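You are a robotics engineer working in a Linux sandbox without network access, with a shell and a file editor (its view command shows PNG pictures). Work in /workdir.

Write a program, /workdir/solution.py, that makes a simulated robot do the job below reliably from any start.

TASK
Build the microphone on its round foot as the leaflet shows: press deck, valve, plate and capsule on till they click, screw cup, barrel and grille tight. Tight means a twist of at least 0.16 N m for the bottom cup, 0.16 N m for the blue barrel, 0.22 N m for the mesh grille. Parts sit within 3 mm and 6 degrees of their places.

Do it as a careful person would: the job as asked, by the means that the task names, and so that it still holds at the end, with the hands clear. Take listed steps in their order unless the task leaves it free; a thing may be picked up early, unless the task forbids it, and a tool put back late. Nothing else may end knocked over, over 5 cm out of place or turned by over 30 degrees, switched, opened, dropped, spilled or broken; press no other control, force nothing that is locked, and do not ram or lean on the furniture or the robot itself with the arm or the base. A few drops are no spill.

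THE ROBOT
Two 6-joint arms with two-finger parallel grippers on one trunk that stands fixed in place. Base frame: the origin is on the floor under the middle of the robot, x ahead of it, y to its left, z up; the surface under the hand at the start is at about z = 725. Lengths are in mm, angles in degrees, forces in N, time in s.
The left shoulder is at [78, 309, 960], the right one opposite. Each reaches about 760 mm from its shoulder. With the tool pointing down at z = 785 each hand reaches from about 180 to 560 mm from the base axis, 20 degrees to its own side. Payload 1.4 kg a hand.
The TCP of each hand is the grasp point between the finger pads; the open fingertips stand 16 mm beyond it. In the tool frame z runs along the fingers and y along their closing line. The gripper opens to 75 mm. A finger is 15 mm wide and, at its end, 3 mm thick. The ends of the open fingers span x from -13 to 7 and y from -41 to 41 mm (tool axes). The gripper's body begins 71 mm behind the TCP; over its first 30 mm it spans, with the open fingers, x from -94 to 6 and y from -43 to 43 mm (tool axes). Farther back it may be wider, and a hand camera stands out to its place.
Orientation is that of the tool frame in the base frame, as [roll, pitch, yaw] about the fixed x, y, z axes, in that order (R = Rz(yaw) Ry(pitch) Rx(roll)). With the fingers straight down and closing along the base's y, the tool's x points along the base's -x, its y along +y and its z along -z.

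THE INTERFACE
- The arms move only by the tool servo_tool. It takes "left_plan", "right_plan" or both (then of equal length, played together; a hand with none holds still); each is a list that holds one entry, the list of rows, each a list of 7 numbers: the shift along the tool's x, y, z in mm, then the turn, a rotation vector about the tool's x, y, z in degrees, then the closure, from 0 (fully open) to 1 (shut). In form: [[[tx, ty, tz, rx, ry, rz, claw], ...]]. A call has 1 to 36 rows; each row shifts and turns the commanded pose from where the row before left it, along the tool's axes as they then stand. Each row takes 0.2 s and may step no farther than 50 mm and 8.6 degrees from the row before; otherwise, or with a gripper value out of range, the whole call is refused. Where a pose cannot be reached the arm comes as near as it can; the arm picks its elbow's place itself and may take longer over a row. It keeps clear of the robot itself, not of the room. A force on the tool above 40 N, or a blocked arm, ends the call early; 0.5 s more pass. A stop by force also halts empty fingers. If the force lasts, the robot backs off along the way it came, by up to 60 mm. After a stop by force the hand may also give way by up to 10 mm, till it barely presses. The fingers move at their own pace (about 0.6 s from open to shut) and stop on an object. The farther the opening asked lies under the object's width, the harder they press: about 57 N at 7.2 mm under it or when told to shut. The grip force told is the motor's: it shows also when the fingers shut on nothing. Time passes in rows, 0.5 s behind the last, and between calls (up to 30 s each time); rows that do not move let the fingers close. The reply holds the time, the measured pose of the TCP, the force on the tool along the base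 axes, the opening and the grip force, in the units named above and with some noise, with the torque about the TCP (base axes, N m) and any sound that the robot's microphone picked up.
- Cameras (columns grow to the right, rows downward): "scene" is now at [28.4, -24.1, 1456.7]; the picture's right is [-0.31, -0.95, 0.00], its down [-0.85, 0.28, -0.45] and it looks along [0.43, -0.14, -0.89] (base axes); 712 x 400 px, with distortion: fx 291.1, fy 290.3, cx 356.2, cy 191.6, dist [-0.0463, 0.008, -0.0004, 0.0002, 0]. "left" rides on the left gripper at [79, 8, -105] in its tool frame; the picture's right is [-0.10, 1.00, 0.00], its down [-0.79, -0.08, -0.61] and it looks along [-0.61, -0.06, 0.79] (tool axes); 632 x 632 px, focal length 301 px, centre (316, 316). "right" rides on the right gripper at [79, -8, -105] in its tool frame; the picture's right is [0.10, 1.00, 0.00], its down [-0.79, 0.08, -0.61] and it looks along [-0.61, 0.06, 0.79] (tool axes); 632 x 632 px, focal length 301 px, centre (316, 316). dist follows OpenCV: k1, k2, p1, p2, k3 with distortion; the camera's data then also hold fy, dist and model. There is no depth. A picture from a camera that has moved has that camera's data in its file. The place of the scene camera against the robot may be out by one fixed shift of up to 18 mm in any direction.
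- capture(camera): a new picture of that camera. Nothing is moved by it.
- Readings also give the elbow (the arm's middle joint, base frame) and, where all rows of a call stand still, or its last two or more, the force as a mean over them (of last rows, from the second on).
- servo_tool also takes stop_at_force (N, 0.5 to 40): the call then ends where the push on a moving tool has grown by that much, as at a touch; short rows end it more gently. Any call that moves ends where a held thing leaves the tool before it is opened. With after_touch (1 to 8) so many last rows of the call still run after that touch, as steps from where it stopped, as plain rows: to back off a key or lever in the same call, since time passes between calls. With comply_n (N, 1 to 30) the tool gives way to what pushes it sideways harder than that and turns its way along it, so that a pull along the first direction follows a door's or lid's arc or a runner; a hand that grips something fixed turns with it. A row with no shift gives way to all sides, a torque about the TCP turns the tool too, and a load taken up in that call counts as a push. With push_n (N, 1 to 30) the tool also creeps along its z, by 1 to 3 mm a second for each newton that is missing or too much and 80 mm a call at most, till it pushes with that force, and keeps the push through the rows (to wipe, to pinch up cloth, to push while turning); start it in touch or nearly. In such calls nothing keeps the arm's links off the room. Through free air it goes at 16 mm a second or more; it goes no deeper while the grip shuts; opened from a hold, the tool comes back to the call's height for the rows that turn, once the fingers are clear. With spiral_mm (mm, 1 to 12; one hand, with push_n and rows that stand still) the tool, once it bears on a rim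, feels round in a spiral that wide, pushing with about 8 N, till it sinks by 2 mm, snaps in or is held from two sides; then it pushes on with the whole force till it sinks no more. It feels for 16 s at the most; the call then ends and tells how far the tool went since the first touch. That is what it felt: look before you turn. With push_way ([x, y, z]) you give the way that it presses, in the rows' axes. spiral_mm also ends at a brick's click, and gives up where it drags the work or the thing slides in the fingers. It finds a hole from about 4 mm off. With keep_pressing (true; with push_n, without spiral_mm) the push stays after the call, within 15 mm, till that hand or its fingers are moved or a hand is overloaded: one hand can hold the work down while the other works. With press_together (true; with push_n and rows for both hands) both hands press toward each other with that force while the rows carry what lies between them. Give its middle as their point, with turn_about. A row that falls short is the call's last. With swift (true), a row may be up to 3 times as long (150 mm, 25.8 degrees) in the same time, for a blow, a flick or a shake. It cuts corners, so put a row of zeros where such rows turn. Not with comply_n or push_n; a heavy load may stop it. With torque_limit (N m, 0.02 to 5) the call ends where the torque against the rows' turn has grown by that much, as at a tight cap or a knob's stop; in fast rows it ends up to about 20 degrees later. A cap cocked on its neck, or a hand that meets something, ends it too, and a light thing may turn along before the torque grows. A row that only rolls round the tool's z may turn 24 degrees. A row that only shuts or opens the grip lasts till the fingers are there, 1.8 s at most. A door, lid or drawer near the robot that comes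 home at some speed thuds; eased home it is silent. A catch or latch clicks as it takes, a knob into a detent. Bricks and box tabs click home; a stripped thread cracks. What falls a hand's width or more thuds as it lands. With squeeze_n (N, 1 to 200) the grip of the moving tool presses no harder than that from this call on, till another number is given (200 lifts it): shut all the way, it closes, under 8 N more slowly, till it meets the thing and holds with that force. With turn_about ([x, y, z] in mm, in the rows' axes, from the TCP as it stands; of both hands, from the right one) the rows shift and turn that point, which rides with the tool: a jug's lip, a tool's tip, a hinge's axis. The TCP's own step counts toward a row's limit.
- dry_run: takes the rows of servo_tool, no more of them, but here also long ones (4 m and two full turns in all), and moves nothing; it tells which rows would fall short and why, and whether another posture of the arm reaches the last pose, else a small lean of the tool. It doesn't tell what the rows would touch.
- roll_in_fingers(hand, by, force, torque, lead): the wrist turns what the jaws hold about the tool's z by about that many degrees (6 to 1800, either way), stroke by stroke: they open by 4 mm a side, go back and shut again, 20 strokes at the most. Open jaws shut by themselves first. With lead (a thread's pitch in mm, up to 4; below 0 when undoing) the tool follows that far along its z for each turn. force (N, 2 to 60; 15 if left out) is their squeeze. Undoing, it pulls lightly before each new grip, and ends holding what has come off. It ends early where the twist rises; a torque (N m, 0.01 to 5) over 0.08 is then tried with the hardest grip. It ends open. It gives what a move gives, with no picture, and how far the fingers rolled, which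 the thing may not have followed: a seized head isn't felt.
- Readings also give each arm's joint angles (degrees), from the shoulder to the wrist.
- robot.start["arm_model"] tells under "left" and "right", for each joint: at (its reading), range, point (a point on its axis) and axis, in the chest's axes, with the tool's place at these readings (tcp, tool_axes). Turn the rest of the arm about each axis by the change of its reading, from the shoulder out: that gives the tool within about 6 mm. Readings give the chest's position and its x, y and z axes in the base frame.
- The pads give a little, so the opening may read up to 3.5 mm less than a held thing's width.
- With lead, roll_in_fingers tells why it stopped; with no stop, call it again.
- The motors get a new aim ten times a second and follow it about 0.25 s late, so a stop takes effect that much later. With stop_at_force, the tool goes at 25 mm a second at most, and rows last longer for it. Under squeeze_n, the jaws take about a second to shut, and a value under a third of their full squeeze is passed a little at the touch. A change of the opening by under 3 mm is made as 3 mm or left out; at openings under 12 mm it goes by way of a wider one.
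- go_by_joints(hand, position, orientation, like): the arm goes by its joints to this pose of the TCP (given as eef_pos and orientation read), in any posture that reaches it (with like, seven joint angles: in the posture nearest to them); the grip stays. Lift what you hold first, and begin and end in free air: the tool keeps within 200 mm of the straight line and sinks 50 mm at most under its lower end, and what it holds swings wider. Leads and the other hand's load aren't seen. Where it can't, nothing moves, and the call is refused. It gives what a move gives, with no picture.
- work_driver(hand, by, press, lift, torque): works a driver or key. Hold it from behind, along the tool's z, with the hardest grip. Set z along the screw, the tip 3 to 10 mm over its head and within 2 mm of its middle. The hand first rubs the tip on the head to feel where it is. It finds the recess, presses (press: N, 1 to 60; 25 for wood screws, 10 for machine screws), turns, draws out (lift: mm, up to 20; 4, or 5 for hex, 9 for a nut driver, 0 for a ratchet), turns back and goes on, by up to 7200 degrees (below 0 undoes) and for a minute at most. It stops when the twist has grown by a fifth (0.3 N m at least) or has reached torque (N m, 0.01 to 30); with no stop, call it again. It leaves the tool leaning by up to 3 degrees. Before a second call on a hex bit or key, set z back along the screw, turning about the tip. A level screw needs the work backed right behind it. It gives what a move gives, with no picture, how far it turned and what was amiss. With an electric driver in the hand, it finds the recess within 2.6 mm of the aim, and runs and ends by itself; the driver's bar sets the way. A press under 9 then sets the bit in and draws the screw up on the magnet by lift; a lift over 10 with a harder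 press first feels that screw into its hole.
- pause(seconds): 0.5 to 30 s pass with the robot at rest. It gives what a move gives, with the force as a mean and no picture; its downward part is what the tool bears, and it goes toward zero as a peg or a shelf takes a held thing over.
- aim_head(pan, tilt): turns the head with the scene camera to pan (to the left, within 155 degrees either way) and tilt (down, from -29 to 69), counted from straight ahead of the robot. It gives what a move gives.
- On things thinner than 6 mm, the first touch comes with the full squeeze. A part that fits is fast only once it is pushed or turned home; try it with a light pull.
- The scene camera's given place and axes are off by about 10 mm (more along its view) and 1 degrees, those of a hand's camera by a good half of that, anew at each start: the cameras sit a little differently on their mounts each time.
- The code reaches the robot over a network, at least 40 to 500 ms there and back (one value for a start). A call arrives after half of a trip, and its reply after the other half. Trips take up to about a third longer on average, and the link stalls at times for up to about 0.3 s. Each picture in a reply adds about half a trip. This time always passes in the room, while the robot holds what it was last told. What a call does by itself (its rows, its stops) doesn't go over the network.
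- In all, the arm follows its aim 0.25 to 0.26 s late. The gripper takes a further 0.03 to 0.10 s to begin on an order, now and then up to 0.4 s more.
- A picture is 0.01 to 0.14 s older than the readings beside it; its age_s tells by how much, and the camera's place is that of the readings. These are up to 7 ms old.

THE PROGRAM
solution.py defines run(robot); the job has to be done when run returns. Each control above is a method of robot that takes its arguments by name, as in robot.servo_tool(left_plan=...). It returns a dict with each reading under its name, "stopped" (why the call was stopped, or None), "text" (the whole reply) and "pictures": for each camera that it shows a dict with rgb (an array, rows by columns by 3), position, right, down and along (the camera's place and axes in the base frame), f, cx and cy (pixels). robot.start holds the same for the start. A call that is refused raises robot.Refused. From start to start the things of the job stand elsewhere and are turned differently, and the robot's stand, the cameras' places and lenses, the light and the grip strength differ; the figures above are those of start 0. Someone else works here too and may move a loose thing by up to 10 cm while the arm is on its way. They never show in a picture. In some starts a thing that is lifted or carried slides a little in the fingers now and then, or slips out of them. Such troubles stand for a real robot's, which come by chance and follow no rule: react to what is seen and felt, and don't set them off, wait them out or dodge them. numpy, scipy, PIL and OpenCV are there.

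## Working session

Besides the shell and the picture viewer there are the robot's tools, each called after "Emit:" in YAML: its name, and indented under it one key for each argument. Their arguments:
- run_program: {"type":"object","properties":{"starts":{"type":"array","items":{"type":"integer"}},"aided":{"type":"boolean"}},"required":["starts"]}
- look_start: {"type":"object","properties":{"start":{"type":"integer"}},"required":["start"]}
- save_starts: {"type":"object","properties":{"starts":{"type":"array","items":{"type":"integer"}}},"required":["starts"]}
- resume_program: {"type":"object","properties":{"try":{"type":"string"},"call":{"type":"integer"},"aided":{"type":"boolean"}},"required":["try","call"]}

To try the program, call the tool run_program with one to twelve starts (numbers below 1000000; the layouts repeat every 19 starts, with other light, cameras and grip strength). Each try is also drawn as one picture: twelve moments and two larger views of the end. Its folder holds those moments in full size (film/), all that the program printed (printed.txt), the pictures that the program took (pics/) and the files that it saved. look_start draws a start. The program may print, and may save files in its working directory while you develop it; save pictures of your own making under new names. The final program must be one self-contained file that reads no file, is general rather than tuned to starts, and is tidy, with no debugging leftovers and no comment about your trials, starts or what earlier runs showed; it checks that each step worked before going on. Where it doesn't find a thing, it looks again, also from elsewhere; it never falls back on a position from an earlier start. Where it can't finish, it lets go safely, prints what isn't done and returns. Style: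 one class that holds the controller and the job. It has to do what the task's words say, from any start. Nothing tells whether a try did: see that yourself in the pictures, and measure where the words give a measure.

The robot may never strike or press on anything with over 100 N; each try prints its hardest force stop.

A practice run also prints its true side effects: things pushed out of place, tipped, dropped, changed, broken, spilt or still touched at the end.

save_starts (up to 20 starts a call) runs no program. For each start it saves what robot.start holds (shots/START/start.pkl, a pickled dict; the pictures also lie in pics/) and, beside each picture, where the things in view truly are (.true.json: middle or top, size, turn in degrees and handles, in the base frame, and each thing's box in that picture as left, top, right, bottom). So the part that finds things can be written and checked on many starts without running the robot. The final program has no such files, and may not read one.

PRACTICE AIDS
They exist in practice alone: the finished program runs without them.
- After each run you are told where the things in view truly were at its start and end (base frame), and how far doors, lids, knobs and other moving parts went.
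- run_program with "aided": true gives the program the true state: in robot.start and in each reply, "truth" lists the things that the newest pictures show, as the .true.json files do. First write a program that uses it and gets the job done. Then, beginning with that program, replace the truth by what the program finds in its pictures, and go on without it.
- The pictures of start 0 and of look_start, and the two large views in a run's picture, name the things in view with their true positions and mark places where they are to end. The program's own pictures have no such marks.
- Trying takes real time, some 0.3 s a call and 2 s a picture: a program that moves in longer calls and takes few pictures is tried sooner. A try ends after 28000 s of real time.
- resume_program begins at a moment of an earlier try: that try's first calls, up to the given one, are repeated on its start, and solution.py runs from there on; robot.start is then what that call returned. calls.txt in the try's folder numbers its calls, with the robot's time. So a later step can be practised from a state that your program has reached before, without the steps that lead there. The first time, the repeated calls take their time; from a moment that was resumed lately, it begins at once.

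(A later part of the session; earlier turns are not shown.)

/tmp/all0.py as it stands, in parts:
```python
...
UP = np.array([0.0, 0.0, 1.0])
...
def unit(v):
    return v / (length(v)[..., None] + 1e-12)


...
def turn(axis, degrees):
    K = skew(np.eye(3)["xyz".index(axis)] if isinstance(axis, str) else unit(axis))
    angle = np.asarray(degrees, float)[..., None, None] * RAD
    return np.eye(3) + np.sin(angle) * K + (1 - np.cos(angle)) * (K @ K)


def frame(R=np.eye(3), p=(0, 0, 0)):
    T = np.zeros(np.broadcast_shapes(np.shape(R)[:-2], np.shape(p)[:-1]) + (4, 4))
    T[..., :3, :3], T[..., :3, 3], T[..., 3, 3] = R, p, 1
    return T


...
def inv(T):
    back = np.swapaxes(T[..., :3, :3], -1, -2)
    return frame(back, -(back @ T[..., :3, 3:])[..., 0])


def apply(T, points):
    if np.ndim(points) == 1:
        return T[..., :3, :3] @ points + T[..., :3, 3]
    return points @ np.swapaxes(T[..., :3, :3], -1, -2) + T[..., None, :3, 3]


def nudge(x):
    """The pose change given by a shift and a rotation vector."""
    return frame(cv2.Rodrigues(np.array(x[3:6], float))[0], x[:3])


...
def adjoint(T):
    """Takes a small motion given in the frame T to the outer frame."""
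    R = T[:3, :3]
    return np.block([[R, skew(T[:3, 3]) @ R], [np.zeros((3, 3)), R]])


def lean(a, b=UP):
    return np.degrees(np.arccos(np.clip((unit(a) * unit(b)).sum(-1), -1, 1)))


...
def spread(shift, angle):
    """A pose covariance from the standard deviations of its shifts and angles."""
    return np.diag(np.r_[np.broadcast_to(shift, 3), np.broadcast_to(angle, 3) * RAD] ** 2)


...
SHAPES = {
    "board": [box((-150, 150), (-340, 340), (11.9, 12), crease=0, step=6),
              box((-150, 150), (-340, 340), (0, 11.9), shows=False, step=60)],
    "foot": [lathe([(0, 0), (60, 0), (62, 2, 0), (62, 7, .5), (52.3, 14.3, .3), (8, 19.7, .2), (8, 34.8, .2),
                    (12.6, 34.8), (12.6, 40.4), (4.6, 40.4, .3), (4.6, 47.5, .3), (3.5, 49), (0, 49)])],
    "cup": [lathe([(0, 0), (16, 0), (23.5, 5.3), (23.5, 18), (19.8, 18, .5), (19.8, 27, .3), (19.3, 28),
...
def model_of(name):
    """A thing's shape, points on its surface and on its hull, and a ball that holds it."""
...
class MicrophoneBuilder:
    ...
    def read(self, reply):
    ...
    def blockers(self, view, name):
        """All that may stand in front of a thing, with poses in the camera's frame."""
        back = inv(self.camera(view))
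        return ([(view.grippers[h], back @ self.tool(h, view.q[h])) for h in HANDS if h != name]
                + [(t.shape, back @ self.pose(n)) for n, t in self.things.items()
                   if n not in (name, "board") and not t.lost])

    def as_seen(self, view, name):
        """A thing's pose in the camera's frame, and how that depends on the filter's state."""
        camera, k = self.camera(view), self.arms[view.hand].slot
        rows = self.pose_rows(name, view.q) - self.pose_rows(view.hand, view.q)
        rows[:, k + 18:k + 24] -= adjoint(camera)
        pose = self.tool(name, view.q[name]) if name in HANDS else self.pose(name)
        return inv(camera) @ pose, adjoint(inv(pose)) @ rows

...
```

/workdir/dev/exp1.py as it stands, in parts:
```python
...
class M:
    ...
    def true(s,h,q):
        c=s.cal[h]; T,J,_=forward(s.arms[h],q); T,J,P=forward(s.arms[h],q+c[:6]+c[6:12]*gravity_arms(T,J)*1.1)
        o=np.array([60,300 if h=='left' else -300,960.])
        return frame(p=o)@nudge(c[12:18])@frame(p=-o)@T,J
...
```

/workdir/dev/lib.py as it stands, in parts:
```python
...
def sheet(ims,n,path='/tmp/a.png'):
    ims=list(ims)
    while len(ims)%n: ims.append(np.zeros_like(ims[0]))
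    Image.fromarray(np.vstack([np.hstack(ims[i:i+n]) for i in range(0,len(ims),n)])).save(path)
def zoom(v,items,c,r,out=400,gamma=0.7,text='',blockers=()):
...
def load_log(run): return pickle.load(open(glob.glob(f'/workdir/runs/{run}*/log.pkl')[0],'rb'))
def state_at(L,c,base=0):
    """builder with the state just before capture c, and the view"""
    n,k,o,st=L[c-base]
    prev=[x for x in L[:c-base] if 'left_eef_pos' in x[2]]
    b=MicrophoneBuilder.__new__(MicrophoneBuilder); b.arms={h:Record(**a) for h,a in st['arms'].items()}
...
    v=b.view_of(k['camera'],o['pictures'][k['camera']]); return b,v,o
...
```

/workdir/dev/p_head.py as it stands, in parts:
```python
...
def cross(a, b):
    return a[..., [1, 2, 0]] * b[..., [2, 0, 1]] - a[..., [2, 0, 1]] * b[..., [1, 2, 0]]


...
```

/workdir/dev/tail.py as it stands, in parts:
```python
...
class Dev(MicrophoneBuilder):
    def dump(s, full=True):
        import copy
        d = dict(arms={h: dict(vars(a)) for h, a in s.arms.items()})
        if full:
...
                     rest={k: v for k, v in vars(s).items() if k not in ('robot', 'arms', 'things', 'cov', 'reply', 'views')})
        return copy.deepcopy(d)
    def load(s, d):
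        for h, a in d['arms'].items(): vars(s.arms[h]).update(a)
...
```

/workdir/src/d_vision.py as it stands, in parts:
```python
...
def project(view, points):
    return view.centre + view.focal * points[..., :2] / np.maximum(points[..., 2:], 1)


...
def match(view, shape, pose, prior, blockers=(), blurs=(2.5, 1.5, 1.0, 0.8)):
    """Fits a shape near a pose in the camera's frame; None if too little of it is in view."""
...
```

```bash
cd /workdir; cat dev/tail.py dev/lib.py dev/build.py dev/ed.py dev/fake.py /tmp/j_mech.py /tmp/d1.py /tmp/v2.py
```

```text
# ================================================================ development only
import pickle, time, zlib, base64, traceback
np.set_printoptions(precision=2, suppress=True, linewidth=220)
STD = {'stopped', 'text', 'time', 'chest position', 'chest axes', 'head pan, tilt', 'truth', 'pictures', 'taken', 'stops so far'}
FULL={'foot':'round microphone foot','cup':'bottom cup','transformer':'copper transformer','deck':'valve deck','valve':'slim glass valve','barrel':'blue barrel','plate':'capsule plate','capsule':'gold capsule','ring':'red trim ring','grille':'mesh grille','windscreen':'yellow windscreen','card':'green circuit card','board':'microphone parts board'}
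HEIGHT=dict(foot=49,cup=28,transformer=22,deck=30,valve=42,barrel=108,plate=23,capsule=40,ring=9,grille=66,windscreen=54,card=60,board=24)
STATE = None


class Rec:
    def __init__(s, r):
        s.r = r; s.start = r.start; s.Refused = r.Refused; s.log = [('start', {}, r.start, None)]
        s.truth = {t['name']: t for t in r.start.get('truth', [])}; s.b = None; s.base = 0; s.marks = {}; s.t = r.start.get('time', 0)
    def n(s): return s.base + len(s.log) - 1
    def __getattr__(s, n):
        def f(**k):
            st = s.b.dump(n == 'capture') if s.b else None
            o = getattr(s.r, n)(**k); s.log.append((n, k, o, st)); s.t = o.get('time', s.t)
            for t in o.get('truth', []): s.truth[t['name']] = t
            ex = {a: b for a, b in o.items() if a not in STD and not a.startswith(('left_', 'right_')) and 'joints allow' not in a}
            if ex or o['stopped']: print('   !', s.n(), n, o.get('time'), o['stopped'], ex)
            return o
        return f
    def save(s):
        pickle.dump(s.log, open('log.pkl', 'wb')); pickle.dump(s.marks, open('marks.pkl', 'wb'))


class Dev(MicrophoneBuilder):
    def dump(s, full=True):
        import copy
        d = dict(arms={h: dict(vars(a)) for h, a in s.arms.items()})
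        if full:
            d.update(cov=s.cov, things={n: dict({k: v for k, v in vars(t).items() if k not in ('shape', 'skin', 'hull', 'middle', 'radius', 'height')}) for n, t in s.things.items()},
                     rest={k: v for k, v in vars(s).items() if k not in ('robot', 'arms', 'things', 'cov', 'reply', 'views')})
        return copy.deepcopy(d)
    def load(s, d):
        for h, a in d['arms'].items(): vars(s.arms[h]).update(a)
        s.cov = d['cov'].copy(); s.things = {n: Record(**t, **vars(model_of(n))) for n, t in d['things'].items()}; vars(s).update(d['rest'])
    def mark(s, tag):
        r = s.robot; r.marks[tag] = dict(s.dump(), call=r.n(), reply={k: v for k, v in s.reply.items() if k not in ('pictures', 'arm_model')}, truth=dict(r.truth))
        print(f'== {tag} call {r.n()} t {r.t}')
    def true_pose(s, n):
        t = s.robot.truth[FULL[n]]
        R = turn('z', t['yaw'] + (90 if n == 'board' else 0)) @ turn('x', t['tilt'])
        if n == 'barrel' and t['tilt'] > 60: R = turn('z', t['yaw']) @ turn('y', 90)
        return frame(R, t['centre']) @ rise(-HEIGHT[n] / 2)
    def init_from_truth(s, views):
        off = s.things['board'].pose @ inv(s.true_pose('board'))
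        print('board', gap(s.true_pose('board'), s.things['board'].pose)[:3])
        for n in PARTS:
            if FULL[n] not in s.robot.truth: print('NO TRUTH', n); continue
            T = off @ s.true_pose(n)
            s.set_thing(n, T, level_spread(T, UP * HEIGHT[n] / 2, [3, 3, .7], [.5, .5, 3] if T[2, 2] > .99 else 3))
        for v in views:
            s.revisit(v)
            for n in PARTS:
                if n in s.things and length(s.middle(n) - s.camera(v)[:3, 3]) < 380: MicrophoneBuilder.observe(s, v, n, .4)
        for h in HANDS: s.fade_drift(h, 0)
    def tr(s, *names):
        for n in names:
            t = s.robot.truth.get(FULL[n])
            if t: print('   truth', n, t['centre'], 'yaw', t['yaw'], 'tilt', t['tilt'], t['foot_top_z'], {k: v for k, v in t.items() if k not in ('name', 'centre', 'yaw', 'tilt', 'foot_top_z', 'size', 'box')}, '| est', apply(s.pose(n), UP * HEIGHT[n] / 2), 'tilt %.1f' % lean(s.pose(n)[:3, 2]))
    def rel(s, n, tag=''):
        X = inv(s.seat(n)) @ s.pose(n); h = s.things[n].holder
        print('   rel', tag, n, X[:3, 3], 'tilt', X[:2, 2] / RAD, 't', s.robot.t, *(['F', s.arms[h].force, s.reply[h + '_torque'], 'w', s.arms[h].width] if h in HANDS else []))
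    def observe(s, view, name, *a, **k):
        X0 = inv(s.camera(view)) @ s.pose(name) if name not in HANDS else None
        r = MicrophoneBuilder.observe(s, view, name, *a, **k)
        if r is not None and hasattr(view, 'notes'):
            d = length(apply(inv(s.camera(view)) @ s.pose(name) - X0, s.things[name].middle)) if X0 is not None else 0
            view.notes.append(f"{name[:5]} {view.last.score:.2f}/{view.last.surprise:.0f}/{d:.1f}{'' if r else '!'}")
        return r
    def photograph(s, hand):
        v = MicrophoneBuilder.photograph(s, hand); v.notes = s.robot.notes = []; return v
    def look(s, hand, *names, **k):
        r = MicrophoneBuilder.look(s, hand, *names, **k)
        print('   look', s.robot.n(), hand[0], ' '.join(s.robot.notes)); return r
    def settle(s, hand, T, within, point=np.zeros(3), tries=6, dipping=False):
        n = s.robot.n(); m0 = s.corrections(hand, T, point, dipping)[1]; r = MicrophoneBuilder.settle(s, hand, T, within, point, tries, dipping)
        print(f'   settle {hand[0]} {s.robot.n() - n} calls miss {m0:.2f} -> {s.corrections(hand, T, point, dipping)[1]:.2f}', apply(T - s.tool(hand), point), 't', s.robot.t); return r
    def held(s, tag, hand):
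        if s.arms[hand].held in PARTS and s.arms[hand].held != 'foot' and 'foot' in s.fitted: s.rel(s.arms[hand].held, tag)
    def dip(s, hand, *a): r = MicrophoneBuilder.dip(s, hand, *a); s.held('dipped', hand); return r
    def wiggle(s, hand): s.held('pre-wiggle', hand); MicrophoneBuilder.wiggle(s, hand); s.held('wiggled', hand)
    def enter(s, name): MicrophoneBuilder.enter(s, name); s.rel(name, 'entered')
    def lean_on(s, hand, f, *a):
        r = MicrophoneBuilder.lean_on(s, hand, f, *a)
        if f > 5: s.held(f'lean {f}', hand)
        return r
    def stroke_done(s, name, turned):
        s.rel(name, f'stroke {turned:.0f}'); s.robot.capture(camera=OTHER[s.things[name].holder]); s.tr(name, 'foot')
    def release(s, name): MicrophoneBuilder.release(s, name); s.rel(name, 'left'); s.tr(name, 'foot')
    def grip(s, hand, *a, **k):
        r = MicrophoneBuilder.grip(s, hand, *a, **k); print('   grip', hand[0], a, r, s.reply[hand + '_gripper_force'], 't', s.robot.t); return r
    def plan(s, name, *a, **k):
        t = time.process_time(); p, to = MicrophoneBuilder.plan(s, name, *a, **k); X = s.pose(name) @ p.grasp
        print(f'   plan {name} {time.process_time() - t:.1f}s {p.hand} rank {p.kind[1]:.0f} slant {p.slant:.0f} steep {lean(-X[:3, 2]):.0f} open {p.opening:.0f} cost {p.cost:.0f}',
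              'fit' if to is None else f'-> {"up" if to[2, 2] > .9 else "LIE"} {to[0, 3]:.0f},{to[1, 3]:.0f}')
        return p, to
    def watch(s, hand, target, *a, **k):
        t = time.process_time(); r = MicrophoneBuilder.watch(s, hand, target, *a, **k); ray = target - apply(s.tool(hand), MOUNTS[hand][:3, 3])
        print(f'   watch {hand} {r} {time.process_time() - t:.1f}s dist {length(ray):.0f} slope {lean(ray) - 90:.0f} bearing {heading(ray):.0f} q', s.arms[hand].q); return r


def run(robot):
    robot = Rec(robot)
    try:
        if STATE:
            d = pickle.loads(zlib.decompress(base64.b64decode(STATE)))
            robot.start = dict(d['reply']); robot.base = d['call']; robot.truth = dict(d['truth']); robot.t = d['reply']['time']
        b = Dev(robot)
        if STATE: b.load(d)
        robot.b = b
        job(b)
    except Exception:
        traceback.print_exc(file=__import__('sys').stdout)
    finally:
        robot.save()

"""loads the sources into one namespace for offline work"""
import glob,pickle,sys,time
from PIL import Image
_src=''.join(open(_f).read() for _f in sorted(glob.glob('/workdir/src/[a-y]_*.py')))
import os; _p=f'/tmp/all{os.getpid()%7}.py'; open(_p,'w').write(_src); exec(compile(_src,_p,'exec'))
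np.set_printoptions(precision=2, suppress=True, linewidth=200)
def sheet(ims,n,path='/tmp/a.png'):
    ims=list(ims)
    while len(ims)%n: ims.append(np.zeros_like(ims[0]))
    Image.fromarray(np.vstack([np.hstack(ims[i:i+n]) for i in range(0,len(ims),n)])).save(path)
def zoom(v,items,c,r,out=400,gamma=0.7,text='',blockers=()):
    z=out/(2*r); o=np.array(c)-r
    M=np.array([[z,0,(.5-o[0])*z-.5],[0,z,(.5-o[1])*z-.5]])
    im=cv2.warpAffine((255*(v.rgb/255.)**gamma).astype(np.uint8),M,(out,out),flags=cv2.INTER_CUBIC)
    for k,(sh,T) in enumerate(items):
        P,D,W=visible_edges(v,sh,T,[b for j,b in enumerate(items) if j!=k]+list(blockers))
        for u in (project(v,apply(T,P))-o+.5)*z-.5:
            if 0<=u[0]<out-1 and 0<=u[1]<out-1: im[int(u[1]+.5):int(u[1]+.5)+1+(z>3),int(u[0]+.5):int(u[0]+.5)+1+(z>3)]=[(255,0,255),(0,255,0),(0,255,255)][k%3]
    im=np.ascontiguousarray(im[::-1,::-1])
    if text: cv2.putText(im,text,(3,14),0,.45,(0,0,0),3); cv2.putText(im,text,(3,14),0,.45,(255,255,0),1)
    return im
def view_of(pic): return make_view(pic['rgb'],pic['f'],np.array([pic['cx'],pic['cy']])-.5)
def read_pose(r,h): return frame(Rotation.from_euler('xyz',r[h+'_orientation'],degrees=True).as_matrix(),r[h+'_eef_pos'])
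FULL={'foot':'round microphone foot','cup':'bottom cup','transformer':'copper transformer','deck':'valve deck','valve':'slim glass valve','barrel':'blue barrel','plate':'capsule plate','capsule':'gold capsule','ring':'red trim ring','grille':'mesh grille','windscreen':'yellow windscreen','card':'green circuit card','board':'microphone parts board'}
HEIGHT=dict(foot=49,cup=28,transformer=22,deck=30,valve=42,barrel=108,plate=23,capsule=40,ring=9,grille=66,windscreen=54,card=60,board=24)
import json
def truth_of(s):
    d={}
    for c in ['scene','left','right']:
        for t in json.load(open(f'/workdir/shots/{s}/pics/000_{c}.true.json'))['things']: d.setdefault(t['name'],t)
    return {n:d[f] for n,f in FULL.items() if f in d}
def true_pose(n,t):
    R=turn('z',t['yaw']+(90 if n in('board','barrel') else 0))@turn('x',t['tilt'])
    return frame(R,t['centre'])@rise(-HEIGHT[n]/2)
def survey_of(s,cls=None):
    f=sorted(glob.glob(f'/workdir/runs/0[01][0-9]_start{s}/log.pkl')); f=[x for x in f if x.split('/')[-2][:3] in('008','009','010')][0]
    L=pickle.load(open(f,'rb'))
    class R: start=L[0][2]
    b=(cls or MicrophoneBuilder)(R); views=[]; T={}
    for n,k,o,st in L:
        for t in o.get('truth',[]): T[t['name']]=t
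        if n=='capture': views.append(b.view_of(k['camera'],o['pictures'][k['camera']]))
        else: b.read(o)
        if len(views)==8: break
    return b,views,{n:T[f] for n,f in FULL.items() if f in T}
def true_pose2(n,t):
    if n=='barrel' and t['tilt']>60: return frame(turn('z',t['yaw'])@turn('y',90),t['centre'])@rise(-54)
    return true_pose(n,t)
SURV=[s for s in range(19) if glob.glob(f'/workdir/runs/008_start{s}')+glob.glob(f'/workdir/runs/009_start{s}')+glob.glob(f'/workdir/runs/010_start{s}')]
def plot(series,w=300,h=300,title='',lim=None,dots=False):
    im=np.full((h,w,3),255,np.uint8); P=np.vstack(series); lo,hi=(P.min(0),P.max(0)) if lim is None else map(np.array,lim)
    f=lambda p:((np.array(p)-lo)/(hi-lo+1e-9)*[w-20,-(h-20)]+[10,h-10])
    for a in (0,1):
        st=10**np.floor(np.log10((hi-lo)[a]+1e-9)); st=st/2 if (hi-lo)[a]/st<3 else st
        for v in np.arange(np.ceil(lo[a]/st)*st,hi[a]+1e-9,st):
            p0,p1=lo.astype(float).copy(),hi.astype(float).copy(); p0[a]=p1[a]=v
            cv2.line(im,tuple(f(p0).astype(int)),tuple(f(p1).astype(int)),(215,215,215),1); cv2.putText(im,f'{v:g}'[:5],tuple((f(p0)+[1,-1]).astype(int)),0,.3,(90,90,90),1)
    C=[(255,0,0),(0,150,0),(0,0,255),(200,120,0),(200,0,200),(0,170,170),(0,0,0),(130,130,130),(120,60,0),(100,100,255)]
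    for k,s in enumerate(series):
        if dots:
            for p in f(s): cv2.circle(im,tuple(p.astype(int)),2,C[k%10],-1)
        else: cv2.polylines(im,[(f(s)*16).astype(np.int32)],False,C[k%10],1,cv2.LINE_AA,4)
    cv2.putText(im,title,(30,12),0,.42,(0,0,0),1); return im
def load_log(run): return pickle.load(open(glob.glob(f'/workdir/runs/{run}*/log.pkl')[0],'rb'))
def state_at(L,c,base=0):
    """builder with the state just before capture c, and the view"""
    n,k,o,st=L[c-base]
    prev=[x for x in L[:c-base] if 'left_eef_pos' in x[2]]
    b=MicrophoneBuilder.__new__(MicrophoneBuilder); b.arms={h:Record(**a) for h,a in st['arms'].items()}
    b.cov=st['cov'].copy(); b.things={n:Record(**t,**vars(model_of(n))) for n,t in st['things'].items()}; vars(b).update(st['rest'])
    v=b.view_of(k['camera'],o['pictures'][k['camera']]); return b,v,o
def shot(L,c,name,mm=40,out=450,over=(),base=0,dz=0,gamma=.7):
    b,v,o=state_at(L,c,base); back=inv(b.camera(v)); p=apply(back,b.middle(name)+UP*dz)
    return zoom(v,[(b.things[n].shape,back@b.pose(n)) for n in over],project(v,p),mm*v.focal/p[2],out,gamma,text=str(c))
def surveyed(s,cls=None):
    st=pickle.load(open(f'/tmp/surv{s}.pkl','rb')); cls=cls or MicrophoneBuilder
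    b=cls.__new__(cls); b.arms={h:Record(**a) for h,a in st['arms'].items()}; b.cov=st['cov']; b.fitted=[]
    b.things={'board':Record(slot=st['board'][1],pose=st['board'][0],holder=None,lost=False,**vars(model_of('board')))}
    views=[]
    for h,q,rgb,f,c in st['views']:
        v=make_view(rgb,f,c); v.hand,v.q,v.grippers=h,q,{k:gripper(75.) for k in HANDS}; views.append(v)
    return b,views,st['T']
def survey_of(s,cls=None):
    f=sorted(glob.glob(f'/workdir/runs/0[01][0-9]_start{s}/log.pkl')); f=[x for x in f if x.split('/')[-2][:3] in('008','009','010','014')][0]
    L=pickle.load(open(f,'rb'))
    class R: start=L[0][2]
    b=(cls or MicrophoneBuilder)(R); views=[]; T={}
    for n,k,o,st in L:
        for t in o.get('truth',[]): T[t['name']]=t
        if n=='capture': views.append(b.view_of(k['camera'],o['pictures'][k['camera']]))
        else: b.read(o)
        if len(views)==8: break
    return b,views,{n:T[f] for n,f in FULL.items() if f in T}
SURV=list(range(16))+[17]
"""build.py final | build.py JOBFILE [RUN MARK]"""
import sys,glob,pickle,zlib,base64
src=''.join(open(f).read() for f in sorted(glob.glob('/workdir/src/[a-y]_*.py')))
if sys.argv[1]=='final': src+=open('/workdir/src/z_run.py').read()
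else:
    tail=open('/workdir/dev/tail.py').read()
    if len(sys.argv)>2:
        d=pickle.load(open(glob.glob(f'/workdir/runs/{sys.argv[2]}*/marks.pkl')[0],'rb'))[sys.argv[3]]
        tail=tail.replace('STATE = None','STATE = '+repr(base64.b64encode(zlib.compress(pickle.dumps(d))).decode())); print('resume at call',d['call'])
    src+=tail+open(sys.argv[1]).read()
open('/workdir/solution.py','w').write(src); compile(src,'solution.py','exec'); print('built',src.count('\n'),'lines')
def sub(f,a,b):
    f='/workdir/src/'+f if '/' not in f else f
    s=open(f).read(); assert a in s,(f,a); assert s.count(a)==1,('ambiguous',f,a); open(f,'w').write(s.replace(a,b,1))
def between(f,a,z,b):
    f='/workdir/src/'+f if '/' not in f else f
    s=open(f).read(); i=s.index(a); j=s.index(z,i) if z else len(s); open(f,'w').write(s[:i]+b+s[j:])
"""kinematic stand-in that only catches typos and unreachable poses: fake.py START"""
import pickle,sys,runpy,json,os
exec(open('/workdir/dev/lib.py').read())
class Fake:
    class Refused(Exception): pass
    def __init__(s,n=0):
        s.start=pickle.load(open(f'/workdir/shots/{n}/start.pkl','rb')); s.start['truth']=[t for c in ('scene','left','right') for t in json.load(open(f'/workdir/shots/{n}/pics/000_{c}.true.json'))['things']]
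        s.st={k:v for k,v in s.start.items() if k not in('arm_model','truth','pictures')}; s.T={h:read_pose(s.start,h) for h in HANDS}; s.b=None; s.name='foot'
    def out(s,dt):
        for h in HANDS:
            T=s.T[h]; s.st[h+'_eef_pos']=list(T[:3,3]); s.st[h+'_orientation']=list(Rotation.from_matrix(T[:3,:3]).as_euler('xyz',degrees=True))
        s.st['time']=round(s.st['time']+dt,1); return dict(s.st)
    def servo_tool(s,**k):
        for h in HANDS:
            if h+'_plan' in k:
                rows=k[h+'_plan'][0]; assert 1<=len(rows)<=36
                for r in rows:
                    assert length(r[:3])<=50 and length(r[3:6])<=8.6 and 0<=r[6]<=1,r
                    T=s.T[h]@nudge(np.r_[r[:3],np.radians(r[3:6])])
                    if joint_room(inverse(h,T))<-1: print('FAKE: short',inverse(h,T)); break
                    s.T[h]=T
                s.st[h+'_gripper_width']=max(75*(1-r[6]),PARTS[s.name].width if r[6]==1 else 0)
        return s.out(.2*len(rows)+.7)
    def go_by_joints(s,hand,position,orientation,like):
        s.T[hand]=frame(Rotation.from_euler('xyz',orientation,degrees=True).as_matrix(),position); return s.out(1)
    def capture(s,camera): return dict(stopped=None,pictures={camera:s.start['pictures'][camera]})
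    def __getattr__(s,n): return lambda **k: s.out(5)
os.chdir('/tmp'); f=Fake(int(sys.argv[1]) if len(sys.argv)>1 else 0)
g=runpy.run_path('/workdir/solution.py'); M=g['MicrophoneBuilder']; G=g['run'].__globals__
M.lead=lambda s,h,q,w: np.zeros(6)
def observe(s,view,name,*a,**k): view.last=Record(score=1,surprise=0); return True
def find_board(s,views):
    if G['FULL']['board'] not in s.robot.truth: s.robot.truth[G['FULL']['board']]=dict(centre=[570,-30,737],yaw=-90,tilt=0)
    s.set_thing('board',s.true_pose('board'),spread(1,1)); return True
take0=M.pinch
def take(s,name,*a,**k): f.name=name; return take0(s,name,*a,**k)
M.screw=lambda s,n,k: None
M.observe=observe; M.find_board=find_board; M.pinch=take
t0=time.time(); g['run'](f); print('sim time',f.st['time'],'cpu',time.time()-t0)
def job(b):
    if not STATE:
        views = b.survey(); b.find_board(views); b.init_from_truth(views); b.mark('surveyed')
        for n in b.choose_site(): b.move_aside(n); b.tr(n)
        print('site', b.site); b.place_foot(); b.tr('foot'); b.mark('foot')
    for name in list(PARTS)[1:]:
        if name in b.fitted: continue
        if b.things[name].holder not in HANDS: b.fetch(name); b.tr(name); b.mark(name + '_held')
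        b.fit(name); b.fitted.append(name); b.mark(name + '_done')
exec(open('/workdir/dev/lib.py').read())
for s in map(int,sys.argv[1:]):
    b,views,T=surveyed(s); t0=time.time(); B=b.pose('board'); off=B@inv(true_pose('board',T['board']))
    spots=np.mgrid[200:730:6,-375:376:6,748:749].reshape(3,-1).T+[0,B[1,3],0]
    out=[]; ims=[]; S=[]
    for n in LOOKS:
        ok=b.find(n,views,spots); S.append(b.last_score)
    off=b.pose('board')@inv(true_pose('board',T['board']))
    for n,sc in zip(LOOKS,S):
        e=length(b.middle(n)-apply(off,np.array(T[n]['centre']))) if n in T else -1
        out.append(f"{n[:2]}{sc*100:.0f}"+('!' if b.things[n].lost else '')+(f" E{e:.0f}" if e>5 else '')+(f" T{lean(b.pose(n)[:3,2]):.0f}/{T[n]['tilt']}" if n in T and abs(lean(b.pose(n)[:3,2])-T[n]['tilt'])>6 else ''))
        pr=b.middle(n)+np.array([(0,0,0),(1,0,0),(-1,0,0),(0,1,0),(0,-1,0)])*b.things[n].radius*.7
        v=min(views,key=lambda v:length(b.middle(n)-b.camera(v)[:3,3])-150*b.pixels_of(v,pr)[1].sum()); back=inv(b.camera(v)); p=apply(back,b.middle(n))
        ims.append(zoom(v,[(SHAPES[n],back@b.pose(n))],project(v,p),(b.things[n].radius+6)*v.focal/p[2],130,text=f'{s} {n[:5]}'))
    print(s,'%.0fs'%(time.time()-t0),' '.join(out),flush=True); pickle.dump(ims,open(f'/tmp/ims{s}.pkl','wb'))
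exec(open('/workdir/dev/lib.py').read())
D={}
for s in SURV:
    b,views,T=survey_of(s); ok=b.find_board(views)
    for v in views: v.maps=None
    D[s]=(b,views,T)
    print(s,ok,b.things['board'].pose[:3,3],flush=True)
    import copy
    st=dict(arms={h:vars(a) for h,a in b.arms.items()},cov=b.cov,board=(b.things['board'].pose,b.things['board'].slot),views=[(v.hand,v.q,v.rgb,v.focal,v.centre) for v in views],T=T)
    pickle.dump(st,open(f'/tmp/surv{s}.pkl','wb')); del D[s]
```

```bash
cd /workdir; ls runs | tail -30 | tr '\n' ' '; ls /tmp/*.py | tr '\n' ' '; python - <<'E'
import json
for t in json.load(open('/workdir/start0/pics/000_scene.true.json'))['things'] if False else json.load(open('/workdir/shots/0/pics/000_scene.true.json'))['things']: print(t)
E
```

```text
009_start2 009_start4 009_start5 009_start6 009_start8 009_start9 010_start0 010_start13 010_start5 010_start8 011_start16 011_start17 011_start18 012_start16 012_start17 012_start18 013_start16 013_start17 014_start0 014_start12 014_start17 014_start6 015_start0 015_start11 015_start14 015_start5 015_start6 015_start8 016_start3 016_start8 /tmp/all0.py /tmp/all1.py /tmp/all2.py /tmp/all3.py /tmp/all4.py /tmp/all5.py /tmp/all6.py /tmp/c1.py /tmp/col.py /tmp/d1.py /tmp/d2.py /tmp/e.py /tmp/e1.py /tmp/e2.py /tmp/e3.py /tmp/e4.py /tmp/e5.py /tmp/e6.py /tmp/e7.py /tmp/f1.py /tmp/f2.py /tmp/f3.py /tmp/f4.py /tmp/f5.py /tmp/f6.py /tmp/f7.py /tmp/fake.py /tmp/fb.py /tmp/fb2.py /tmp/fit.py /tmp/fit2.py /tmp/fit3.py /tmp/fit4.py /tmp/g1.py /tmp/g2.py /tmp/g3.py /tmp/j_cal.py /tmp/j_fric.py /tmp/j_lift.py /tmp/j_mech.py /tmp/j_survey.py /tmp/job.py /tmp/k1.py /tmp/p1.py /tmp/r.py /tmp/s1.py /tmp/s2.py /tmp/s3.py /tmp/s4.py /tmp/s5.py /tmp/s6.py /tmp/sum.py /tmp/t.py /tmp/t1.py /tmp/v1.py /tmp/v2.py /tmp/v3.py /tmp/v4.py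 /tmp/v5.py /tmp/v6.py /tmp/v7.py /tmp/w1.py {'name': 'round microphone foot', 'centre': [587.0, 15.0, 761.0], 'size': [124.0, 124.0, 49.0], 'yaw': 109.0, 'tilt': 0, 'foot_top_z': [737.0, 786.0], 'box': [263, 131, 305, 166]}
{'name': 'copper transformer', 'centre': [575.0, 206.0, 748.0], 'size': [28.0, 28.0, 22.0], 'yaw': -156.0, 'tilt': 0, 'foot_top_z': [737.0, 759.0], 'box': [214, 161, 227, 174]}
{'name': 'green circuit card', 'centre': [411.0, 198.0, 767.0], 'size': [24.0, 8.0, 60.0], 'yaw': -90.0, 'tilt': 2, 'foot_top_z': [737.0, 797.0], 'box': [218, 207, 236, 218]}
{'name': 'red trim ring', 'centre': [491.0, -331.0, 741.0], 'size': [50.0, 50.0, 9.0], 'yaw': -9.0, 'tilt': 0, 'foot_top_z': [737.0, 746.0]}
{'name': 'yellow windscreen', 'centre': [317.0, -329.0, 752.0], 'size': [60.0, 60.0, 54.0], 'yaw': 78.0, 'tilt': 0, 'foot_top_z': [725.0, 779.0], 'box': [414, 175, 438, 202]}
{'name': 'bottom cup', 'centre': [456.0, 195.0, 751.0], 'size': [47.0, 47.0, 28.0], 'yaw': -91.0, 'tilt': 0, 'foot_top_z': [737.0, 765.0], 'box': [220, 192, 239, 209]}
{'name': 'valve deck', 'centre': [472.0, 75.0, 752.0], 'size': [39.0, 39.0, 30.0], 'yaw': -8.0, 'tilt': 0, 'foot_top_z': [737.0, 766.0], 'box': [263, 177, 279, 192]}
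{'name': 'slim glass valve', 'centre': [533.0, 149.0, 746.0], 'size': [18.0, 18.0, 42.0], 'yaw': 127.0, 'tilt': 90, 'foot_top_z': [735.0, 756.0], 'box': [236, 170, 249, 180]}
{'name': 'blue barrel', 'centre': [306.0, 177.0, 748.0], 'size': [47.0, 47.0, 108.0], 'yaw': 4.0, 'tilt': 90, 'foot_top_z': [725.0, 772.0], 'box': [232, 227, 259, 274]}
{'name': 'capsule plate', 'centre': [478.0, -167.0, 748.0], 'size': [39.0, 39.0, 23.0], 'yaw': -105.0, 'tilt': 0, 'foot_top_z': [737.0, 760.0], 'box': [345, 152, 359, 165]}
{'name': 'gold capsule', 'centre': [323.0, -13.0, 733.0], 'size': [30.0, 18.0, 40.0], 'yaw': 161.0, 'tilt': 98, 'foot_top_z': [721.0, 745.0], 'box': [308, 218, 325, 229]}
{'name': 'mesh grille', 'centre': [379.0, -227.0, 761.0], 'size': [47.0, 47.0, 66.0], 'yaw': 10.0, 'tilt': 90, 'foot_top_z': [731.0, 790.0], 'box': [370, 167, 398, 192]}
{'name': 'teal t-shirt', 'centre': [503.0, 465.0, 760.0], 'corners': [[514.0, 352.0, 735.0], [611.0, 406.0, 729.0], [526.0, 555.0, 737.0], [394.0, 534.0, 728.0]], 'top_z': 854.0, 'own_corners': [[423.0, 471.0, 727.0], [502.0, 491.0, 726.0], [521.0, 367.0, 726.0], [443.0, 538.0, 728.0]], 'lies_open': 0.18, 'neck': [596.0, 413.0, 727.0], 'box': [88, 179, 175, 264]}
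{'name': 'microphone parts board', 'centre': [520.0, -30.0, 737.0], 'size': [680.0, 300.0, 24.0], 'yaw': -90.0, 'tilt': 0, 'foot_top_z': [725.0, 749.0], 'box': [185, 113, 430, 245]}
{'name': 'red synth plug', 'centre': [400.0, -426.0, 744.0], 'size': [14.0, 14.0, 70.0], 'yaw': 0.0, 'tilt': 90, 'foot_top_z': [737.0, 751.0], 'box': [433, 152, 455, 160]}
{'name': 'red synth plug', 'centre': [437.0, -426.0, 744.0], 'size': [14.0, 14.0, 70.0], 'yaw': 0.0, 'tilt': 90, 'foot_top_z': [737.0, 751.0], 'box': [427, 142, 449, 150]}
```

View /workdir/start0/pics/000_right.png

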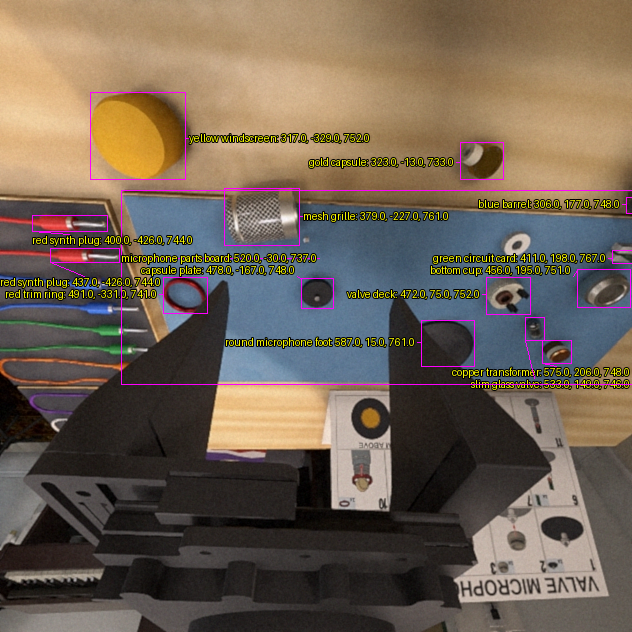

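```bash
cd /workdir; grep -n -A14 "plan valve" runs/015_start*/printed.txt | cut -c1-200 | head -70; cat /tmp/v7.py | head -30
```

```text
runs/015_start0/printed.txt:177:   plan valve 8.4s left rank 1 slant 90 steep 1 open 40 cost 26 -> LIE 253,317
runs/015_start0/printed.txt-178-   look 245 l left 0.88/0/0.0 card 0.54/35/0.0! valve 0.47/29/0.0!
runs/015_start0/printed.txt-179-Traceback (most recent call last):
runs/015_start0/printed.txt-180-  File "solution.py", line 1518, in run
runs/015_start0/printed.txt-181-    job(b)
runs/015_start0/printed.txt-182-    ~~~^^^
runs/015_start0/printed.txt-183-  File "solution.py", line 1531, in job
runs/015_start0/printed.txt-184-    if b.things[name].holder not in HANDS: b.fetch(name); b.tr(name); b.mark(name + '_held')
runs/015_start0/printed.txt-185-                                           ~~~~~~~^^^^^^
runs/015_start0/printed.txt-186-  File "solution.py", line 1393, in fetch
runs/015_start0/printed.txt-187-    self.take(name, pick)
runs/015_start0/printed.txt-188-    ~~~~~~~~~^^^^^^^^^^^^
runs/015_start0/printed.txt-189-  File "solution.py", line 1145, in take
runs/015_start0/printed.txt-190-    self.pinch(name, pick)
runs/015_start0/printed.txt-191-    ~~~~~~~~~~^^^^^^^^^^^^
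--
runs/015_start5/printed.txt:154:   plan valve 0.3s left rank 1 slant -68 steep 25 open 40 cost 35 fit
runs/015_start5/printed.txt-155-   look 213 l left 0.83/2/0.0 plate 0.69/4/1.7 valve 0.56/4/2.1
runs/015_start5/printed.txt-156-   look 215 l left 0.86/2/0.0 plate 0.65/4/0.9 valve 0.53/2/2.3
runs/015_start5/printed.txt-157-   settle l 0 calls miss 1.91 -> 1.91 [ 1.07 -1.54 -0.49] t 411.2
runs/015_start5/printed.txt-158-   settle l 6 calls miss 2.61 -> 1.76 [ 0.96 -0.74 -1.83] t 422.5
runs/015_start5/printed.txt-159-   grip l (0, 30) 16.8 31.8 t 424.6
runs/015_start5/printed.txt-160-   look 226 l left 0.73/6/0.0 plate 0.70/6/1.4 valve 0.47/1/1.3
runs/015_start5/printed.txt-161-   truth valve [559.0, 192.0, 801.0] yaw -157.0 tilt 89 [789.0, 812.0] {} | est [563.27 188.31 802.67] tilt 92.4
runs/015_start5/printed.txt-162-== valve_held call 226 t 427.2
runs/015_start5/printed.txt-163-   watch right True 0.4s dist 271 slope -0 bearing 119 q [  7.85  31.3   21.48  44.26  64.33 -96.38]
runs/015_start5/printed.txt-164-   look 229 l left 0.72/13/0.0 capsu 0.66/16/3.0 foot 0.87/1/0.9 cup 0.52/4/0.6 deck 0.46/8/0.4 valve 0.49/1/0.4
runs/015_start5/printed.txt-165-   look 230 r right 0.72/0/0.0 grill 0.08/6/0.0! foot 0.71/0/0.2 cup 0.50/5/0.2 deck 0.67/9/0.4 valve 0.42/6/1.0
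runs/015_start5/printed.txt-166-   look 232 l left 0.63/12/0.0 capsu 0.61/1/0.3 foot 0.91/2/0.3 cup 0.63/4/0.1 deck 0.48/24/0.4 valve 0.42/1/0.1
runs/015_start5/printed.txt-167-   look 233 r right 0.74/1/0.0 grill 0.09/4/0.0! foot 0.70/1/0.1 cup 0.50/6/0.2 deck 0.68/9/0.2 valve 0.38/10/0.6
runs/015_start5/printed.txt-168-   settle l 6 calls miss 2.75 -> 0.69 [-1.04  0.84 -4.45] t 454.2
--
runs/015_start8/printed.txt:162:   plan valve 11.8s left rank 1 slant 98 steep 7 open 40 cost 26 -> LIE 258,240
runs/015_start8/printed.txt-163-   look 223 l left 0.88/1/0.0 card 0.24/10/0.0! valve 0.33/7/4.3
runs/015_start8/printed.txt-164-   look 225 l left 0.89/1/0.0 valve 0.36/2/0.5
runs/015_start8/printed.txt-165-   settle l 2 calls miss 4.22 -> 2.61 [-2.44  0.88  0.36] t 411.5
runs/015_start8/printed.txt-166-   settle l 6 calls miss 2.87 -> 1.58 [-0.86  0.36 -1.83] t 421.0
runs/015_start8/printed.txt-167-   grip l (0, 30) 16.9 25.5 t 422.9
runs/015_start8/printed.txt-168-   look 238 l left 0.73/11/0.0 valve 0.39/2/2.6
runs/015_start8/printed.txt-169-   look 240 l left 0.78/12/0.0 barre 0.10/2/0.0! card 0.64/15/1.5 valve 0.41/0/0.7
runs/015_start8/printed.txt-170-   settle l 2 calls miss 3.00 -> 1.46 [ 1.34 -0.11  0.8 ] t 434.6
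runs/015_start8/printed.txt-171-   grip l (33.8,) 33.5 0.1 t 437.7
runs/015_start8/printed.txt-172-   look 247 l left 0.86/5/0.0 barre 0.10/5/0.0! card 0.64/4/0.7 valve 0.38/13/0.7
runs/015_start8/printed.txt:173:   plan valve 0.6s left rank 1 slant 68 steep 23 open 40 cost 22 fit
runs/015_start8/printed.txt-174-   look 249 l left 0.88/1/0.0 barre 0.12/3/0.0! card 0.59/18/1.8 valve 0.37/5/2.4
runs/015_start8/printed.txt-175-   look 251 l left 0.84/1/0.0 barre 0.15/2/0.0! card 0.63/62/0.0! valve 0.38/8/1.7
runs/015_start8/printed.txt-176-   settle l 2 calls miss 3.44 -> 2.32 [ 2.15 -0.82 -0.49] t 450.9
runs/015_start8/printed.txt-177-   settle l 6 calls miss 3.72 -> 2.16 [ 0.4  -0.17 -3.03] t 460.5
runs/015_start8/printed.txt-178-   grip l (0, 30) 17.1 30.1 t 462.6
runs/015_start8/printed.txt-179-   look 264 l left 0.79/14/0.0 barre 0.13/1/0.0! card 0.56/19/2.1 valve 0.41/9/3.6
runs/015_start8/printed.txt-180-   truth valve [275.0, 227.0, 787.0] yaw 33.0 tilt 91 [776.0, 798.0] {} | est [271.18 225.48 791.71] tilt 86.6
runs/015_start8/printed.txt-181-== valve_held call 264 t 464.7
runs/015_start8/printed.txt-182-   watch right True 0.5s dist 216 slope 3 bearing 111 q [  9.24  12.26  53.57  -6.55  68.44 -68.32]
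runs/015_start8/printed.txt-183-   look 267 l left 0.65/16/0.0 grill 0.29/29/0.0! foot 0.72/6/3.4 cup 0.56/2/0.2 deck 0.43/16/0.4 valve 0.34/2/0.5
runs/015_start8/printed.txt-184-   look 268 r right 0.78/1/0.0 foot 0.68/3/1.4 cup 0.55/3/0.2 deck 0.52/10/0.3 valve 0.43/7/1.4
runs/015_start8/printed.txt-185-   look 270 l left 0.73/15/0.0 grill 0.27/33/0.0! foot 0.77/19/1.7 cup 0.46/9/0.2 deck 0.45/13/0.1 valve 0.36/9/0.2
runs/015_start8/printed.txt-186-   look 271 r right 0.79/1/0.0 foot 0.68/13/0.4 cup 0.57/8/0.2 deck 0.56/8/0.1 valve 0.40/13/0.1
runs/015_start8/printed.txt-187-   settle l 2 calls miss 6.84 -> 0.46 [-1.21  1.26 -5.74] t 482.1
exec(open('/workdir/dev/lib.py').read())
b,views,T=surveyed(17); print(b.pose('board'),T['board'])
ims=[]
for v in views:
    ims.append(zoom(v,[(SHAPES['board'],inv(b.camera(v))@b.pose('board')),(v.grippers[v.hand],inv(b.camera(v))@b.tool(v.hand,v.q[v.hand]))],v.centre,316,470,1))
sheet(ims,4)
P={n:[] for n in PARTS}
for s in SURV:
    T=pickle.load(open(f'/tmp/surv{s}.pkl','rb'))['T']
    for n in PARTS: P[n].append(np.array(T[n]['centre'])-[0,T['board']['centre'][1]*0,0])
for n in PARTS: print(n,np.min(P[n],0),np.max(P[n],0))
```

```bash
cd /workdir; cat > /tmp/t2.py <<'E'
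exec(open('/workdir/dev/lib.py').read())
ims=[]
for run,calls in (('015_start0',[245]),('015_start5',[213,215,226,230,233]),('015_start8',[223,225,238,240,247,249,251,264,268,271])):
    L=load_log(run)
    for c in calls:
        b,v,o=state_at(L,c)
        seen,rows=b.as_seen(v,'valve'); bl=b.blockers(v,'valve'); m=model_of('valve').middle
        res=[]
        for flip in (0,1):
            P=seen@frame(p=m)@frame(turn('x',180*flip))@frame(p=-m)
            pr=adjoint(frame(p=m))@spread(3,4)@adjoint(frame(p=m)).T
            f=match(v,SHAPES['valve'],P,pr,bl); res.append((f.score,P@nudge(f.x)))
        p=apply(seen,m)
        ims.append(zoom(v,[],project(v,p),28*v.focal/p[2],200,text=f'{c} {res[0][0]:.2f} {res[1][0]:.2f}'))
        ims.append(zoom(v,[(SHAPES['valve'],max(res,key=lambda r:r[0])[1])],project(v,p),28*v.focal/p[2],200))
sheet(ims,8)
E
python /tmp/t2.py
```

```text
(no output)
```

View /tmp/a.png

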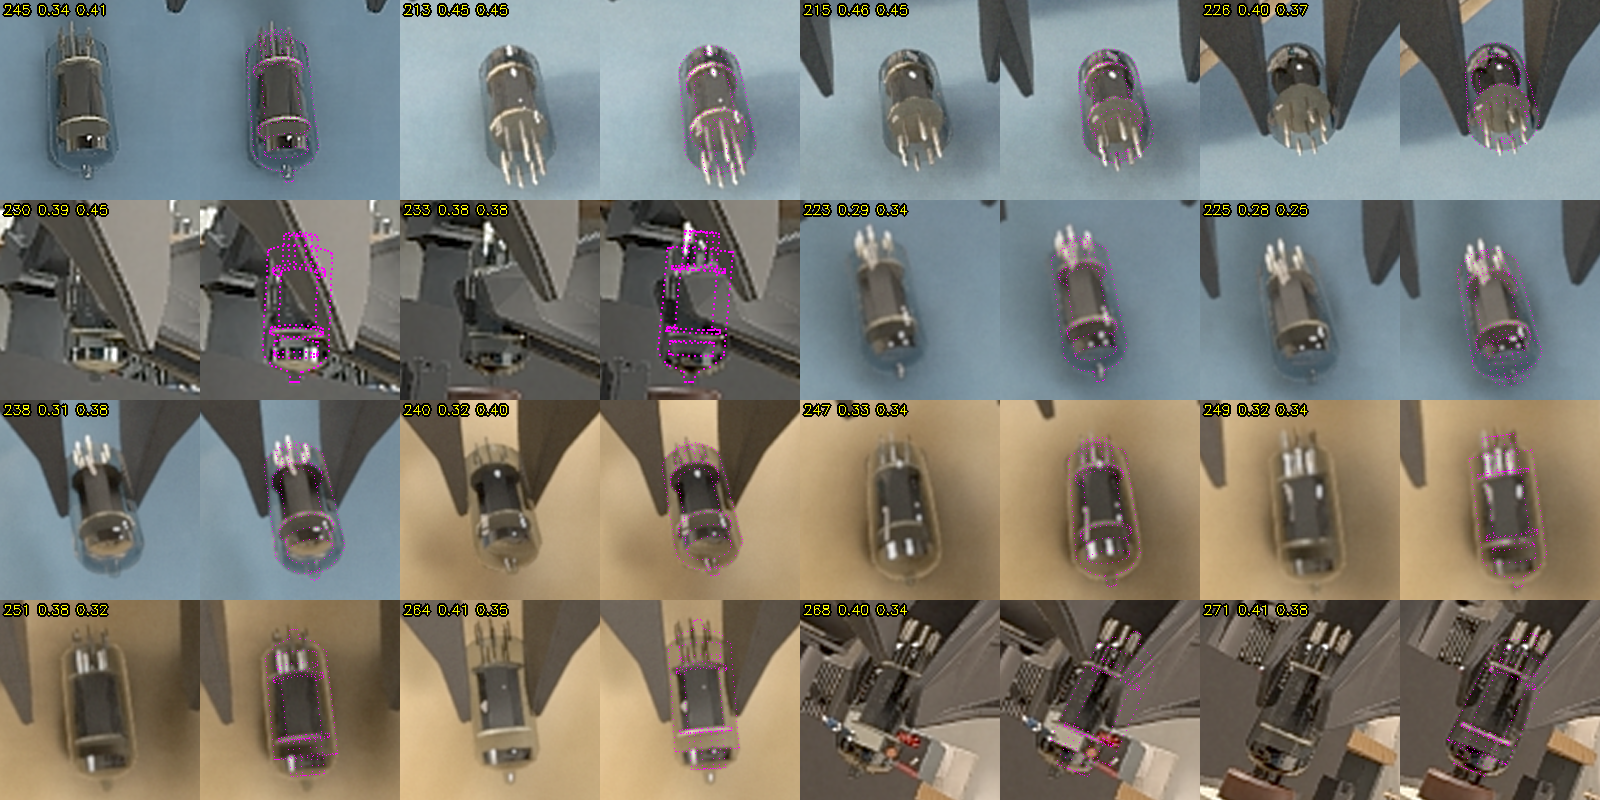

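```bash
cd /workdir; cat > /tmp/t2.py <<'E'
exec(open('/workdir/dev/lib.py').read())
ims=[]; D=[]
FL=frame(turn('x',180),(0,0,38.2))
for run,calls in (('015_start0',[245]),('015_start5',[213,215,226,230,233]),('015_start8',[223,225,238,240,247,249,251,264,268,271])):
    L=load_log(run)
    for c in calls:
        b,v,o=state_at(L,c)
        seen,rows=b.as_seen(v,'valve'); bl=b.blockers(v,'valve'); m=model_of('valve').middle
        pins_up=c not in (213,215,226)
        a,z=project(v,apply(seen,np.array([[0,0,0],[0,0,40.]])))
        if (a[1]>z[1])!=pins_up: seen=seen@FL
        pr=adjoint(frame(p=m))@spread(3,4)@adjoint(frame(p=m)).T
        f=match(v,SHAPES['valve'],seen,pr,bl); P=seen@nudge(f.x); D.append((c,v,P,bl))
        eye=inv(P)[:3,3]; side=unit(np.cross(UP,eye))
        zz,rr=np.mgrid[-8:46:.25,-11:11:.25]
        pts=zz[...,None]*UP+rr[...,None]*side
        px=project(v,apply(P,pts)).astype(np.float32)
        im=cv2.remap(v.rgb,px,None,cv2.INTER_CUBIC)
        g=np.log(im.astype(np.float32).mean(2)+20)
        ridge=np.abs(cv2.GaussianBlur(g,(0,0),1.,sigmaY=3)-cv2.GaussianBlur(g,(0,0),3,sigmaY=3))
        prof=ridge[:,22:-22].mean(1)
        zs=zz[:,0]; e=lambda a,b:prof[(zs>a)&(zs<b)].mean()
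        print(c,'slope %.0f'%lean(eye-m),'pins %.3f top %.3f'%(e(-1,3.2),e(35,39.2)),'| %.3f %.3f'%(e(0,9),e(29.2,38.2)))
        ims.append(np.vstack([im,np.repeat((ridge*1500).clip(0,255).astype(np.uint8)[...,None],3,2)]))
sheet(ims,16); pickle.dump(D,open('/tmp/valves.pkl','wb'))
E
python /tmp/t2.py
```

```text
245 slope 65 pins 0.068 top 0.022 | 0.066 0.049
213 slope 139 pins 0.145 top 0.063 | 0.133 0.066
215 slope 148 pins 0.132 top 0.058 | 0.101 0.063
226 slope 153 pins 0.079 top 0.108 | 0.073 0.069
230 slope 81 pins 0.056 top 0.042 | 0.061 0.114
233 slope 90 pins 0.102 top 0.072 | 0.131 0.052
223 slope 70 pins 0.048 top 0.018 | 0.036 0.048
225 slope 53 pins 0.070 top 0.012 | 0.054 0.028
238 slope 55 pins 0.081 top 0.016 | 0.085 0.027
240 slope 55 pins 0.045 top 0.029 | 0.044 0.029
247 slope 69 pins 0.053 top 0.008 | 0.056 0.074
249 slope 94 pins 0.040 top 0.043 | 0.084 0.029
251 slope 91 pins 0.026 top 0.047 | 0.073 0.040
264 slope 87 pins 0.087 top 0.034 | 0.072 0.038
268 slope 89 pins 0.148 top 0.059 | 0.106 0.064
271 slope 86 pins 0.149 top 0.062 | 0.119 0.044
```

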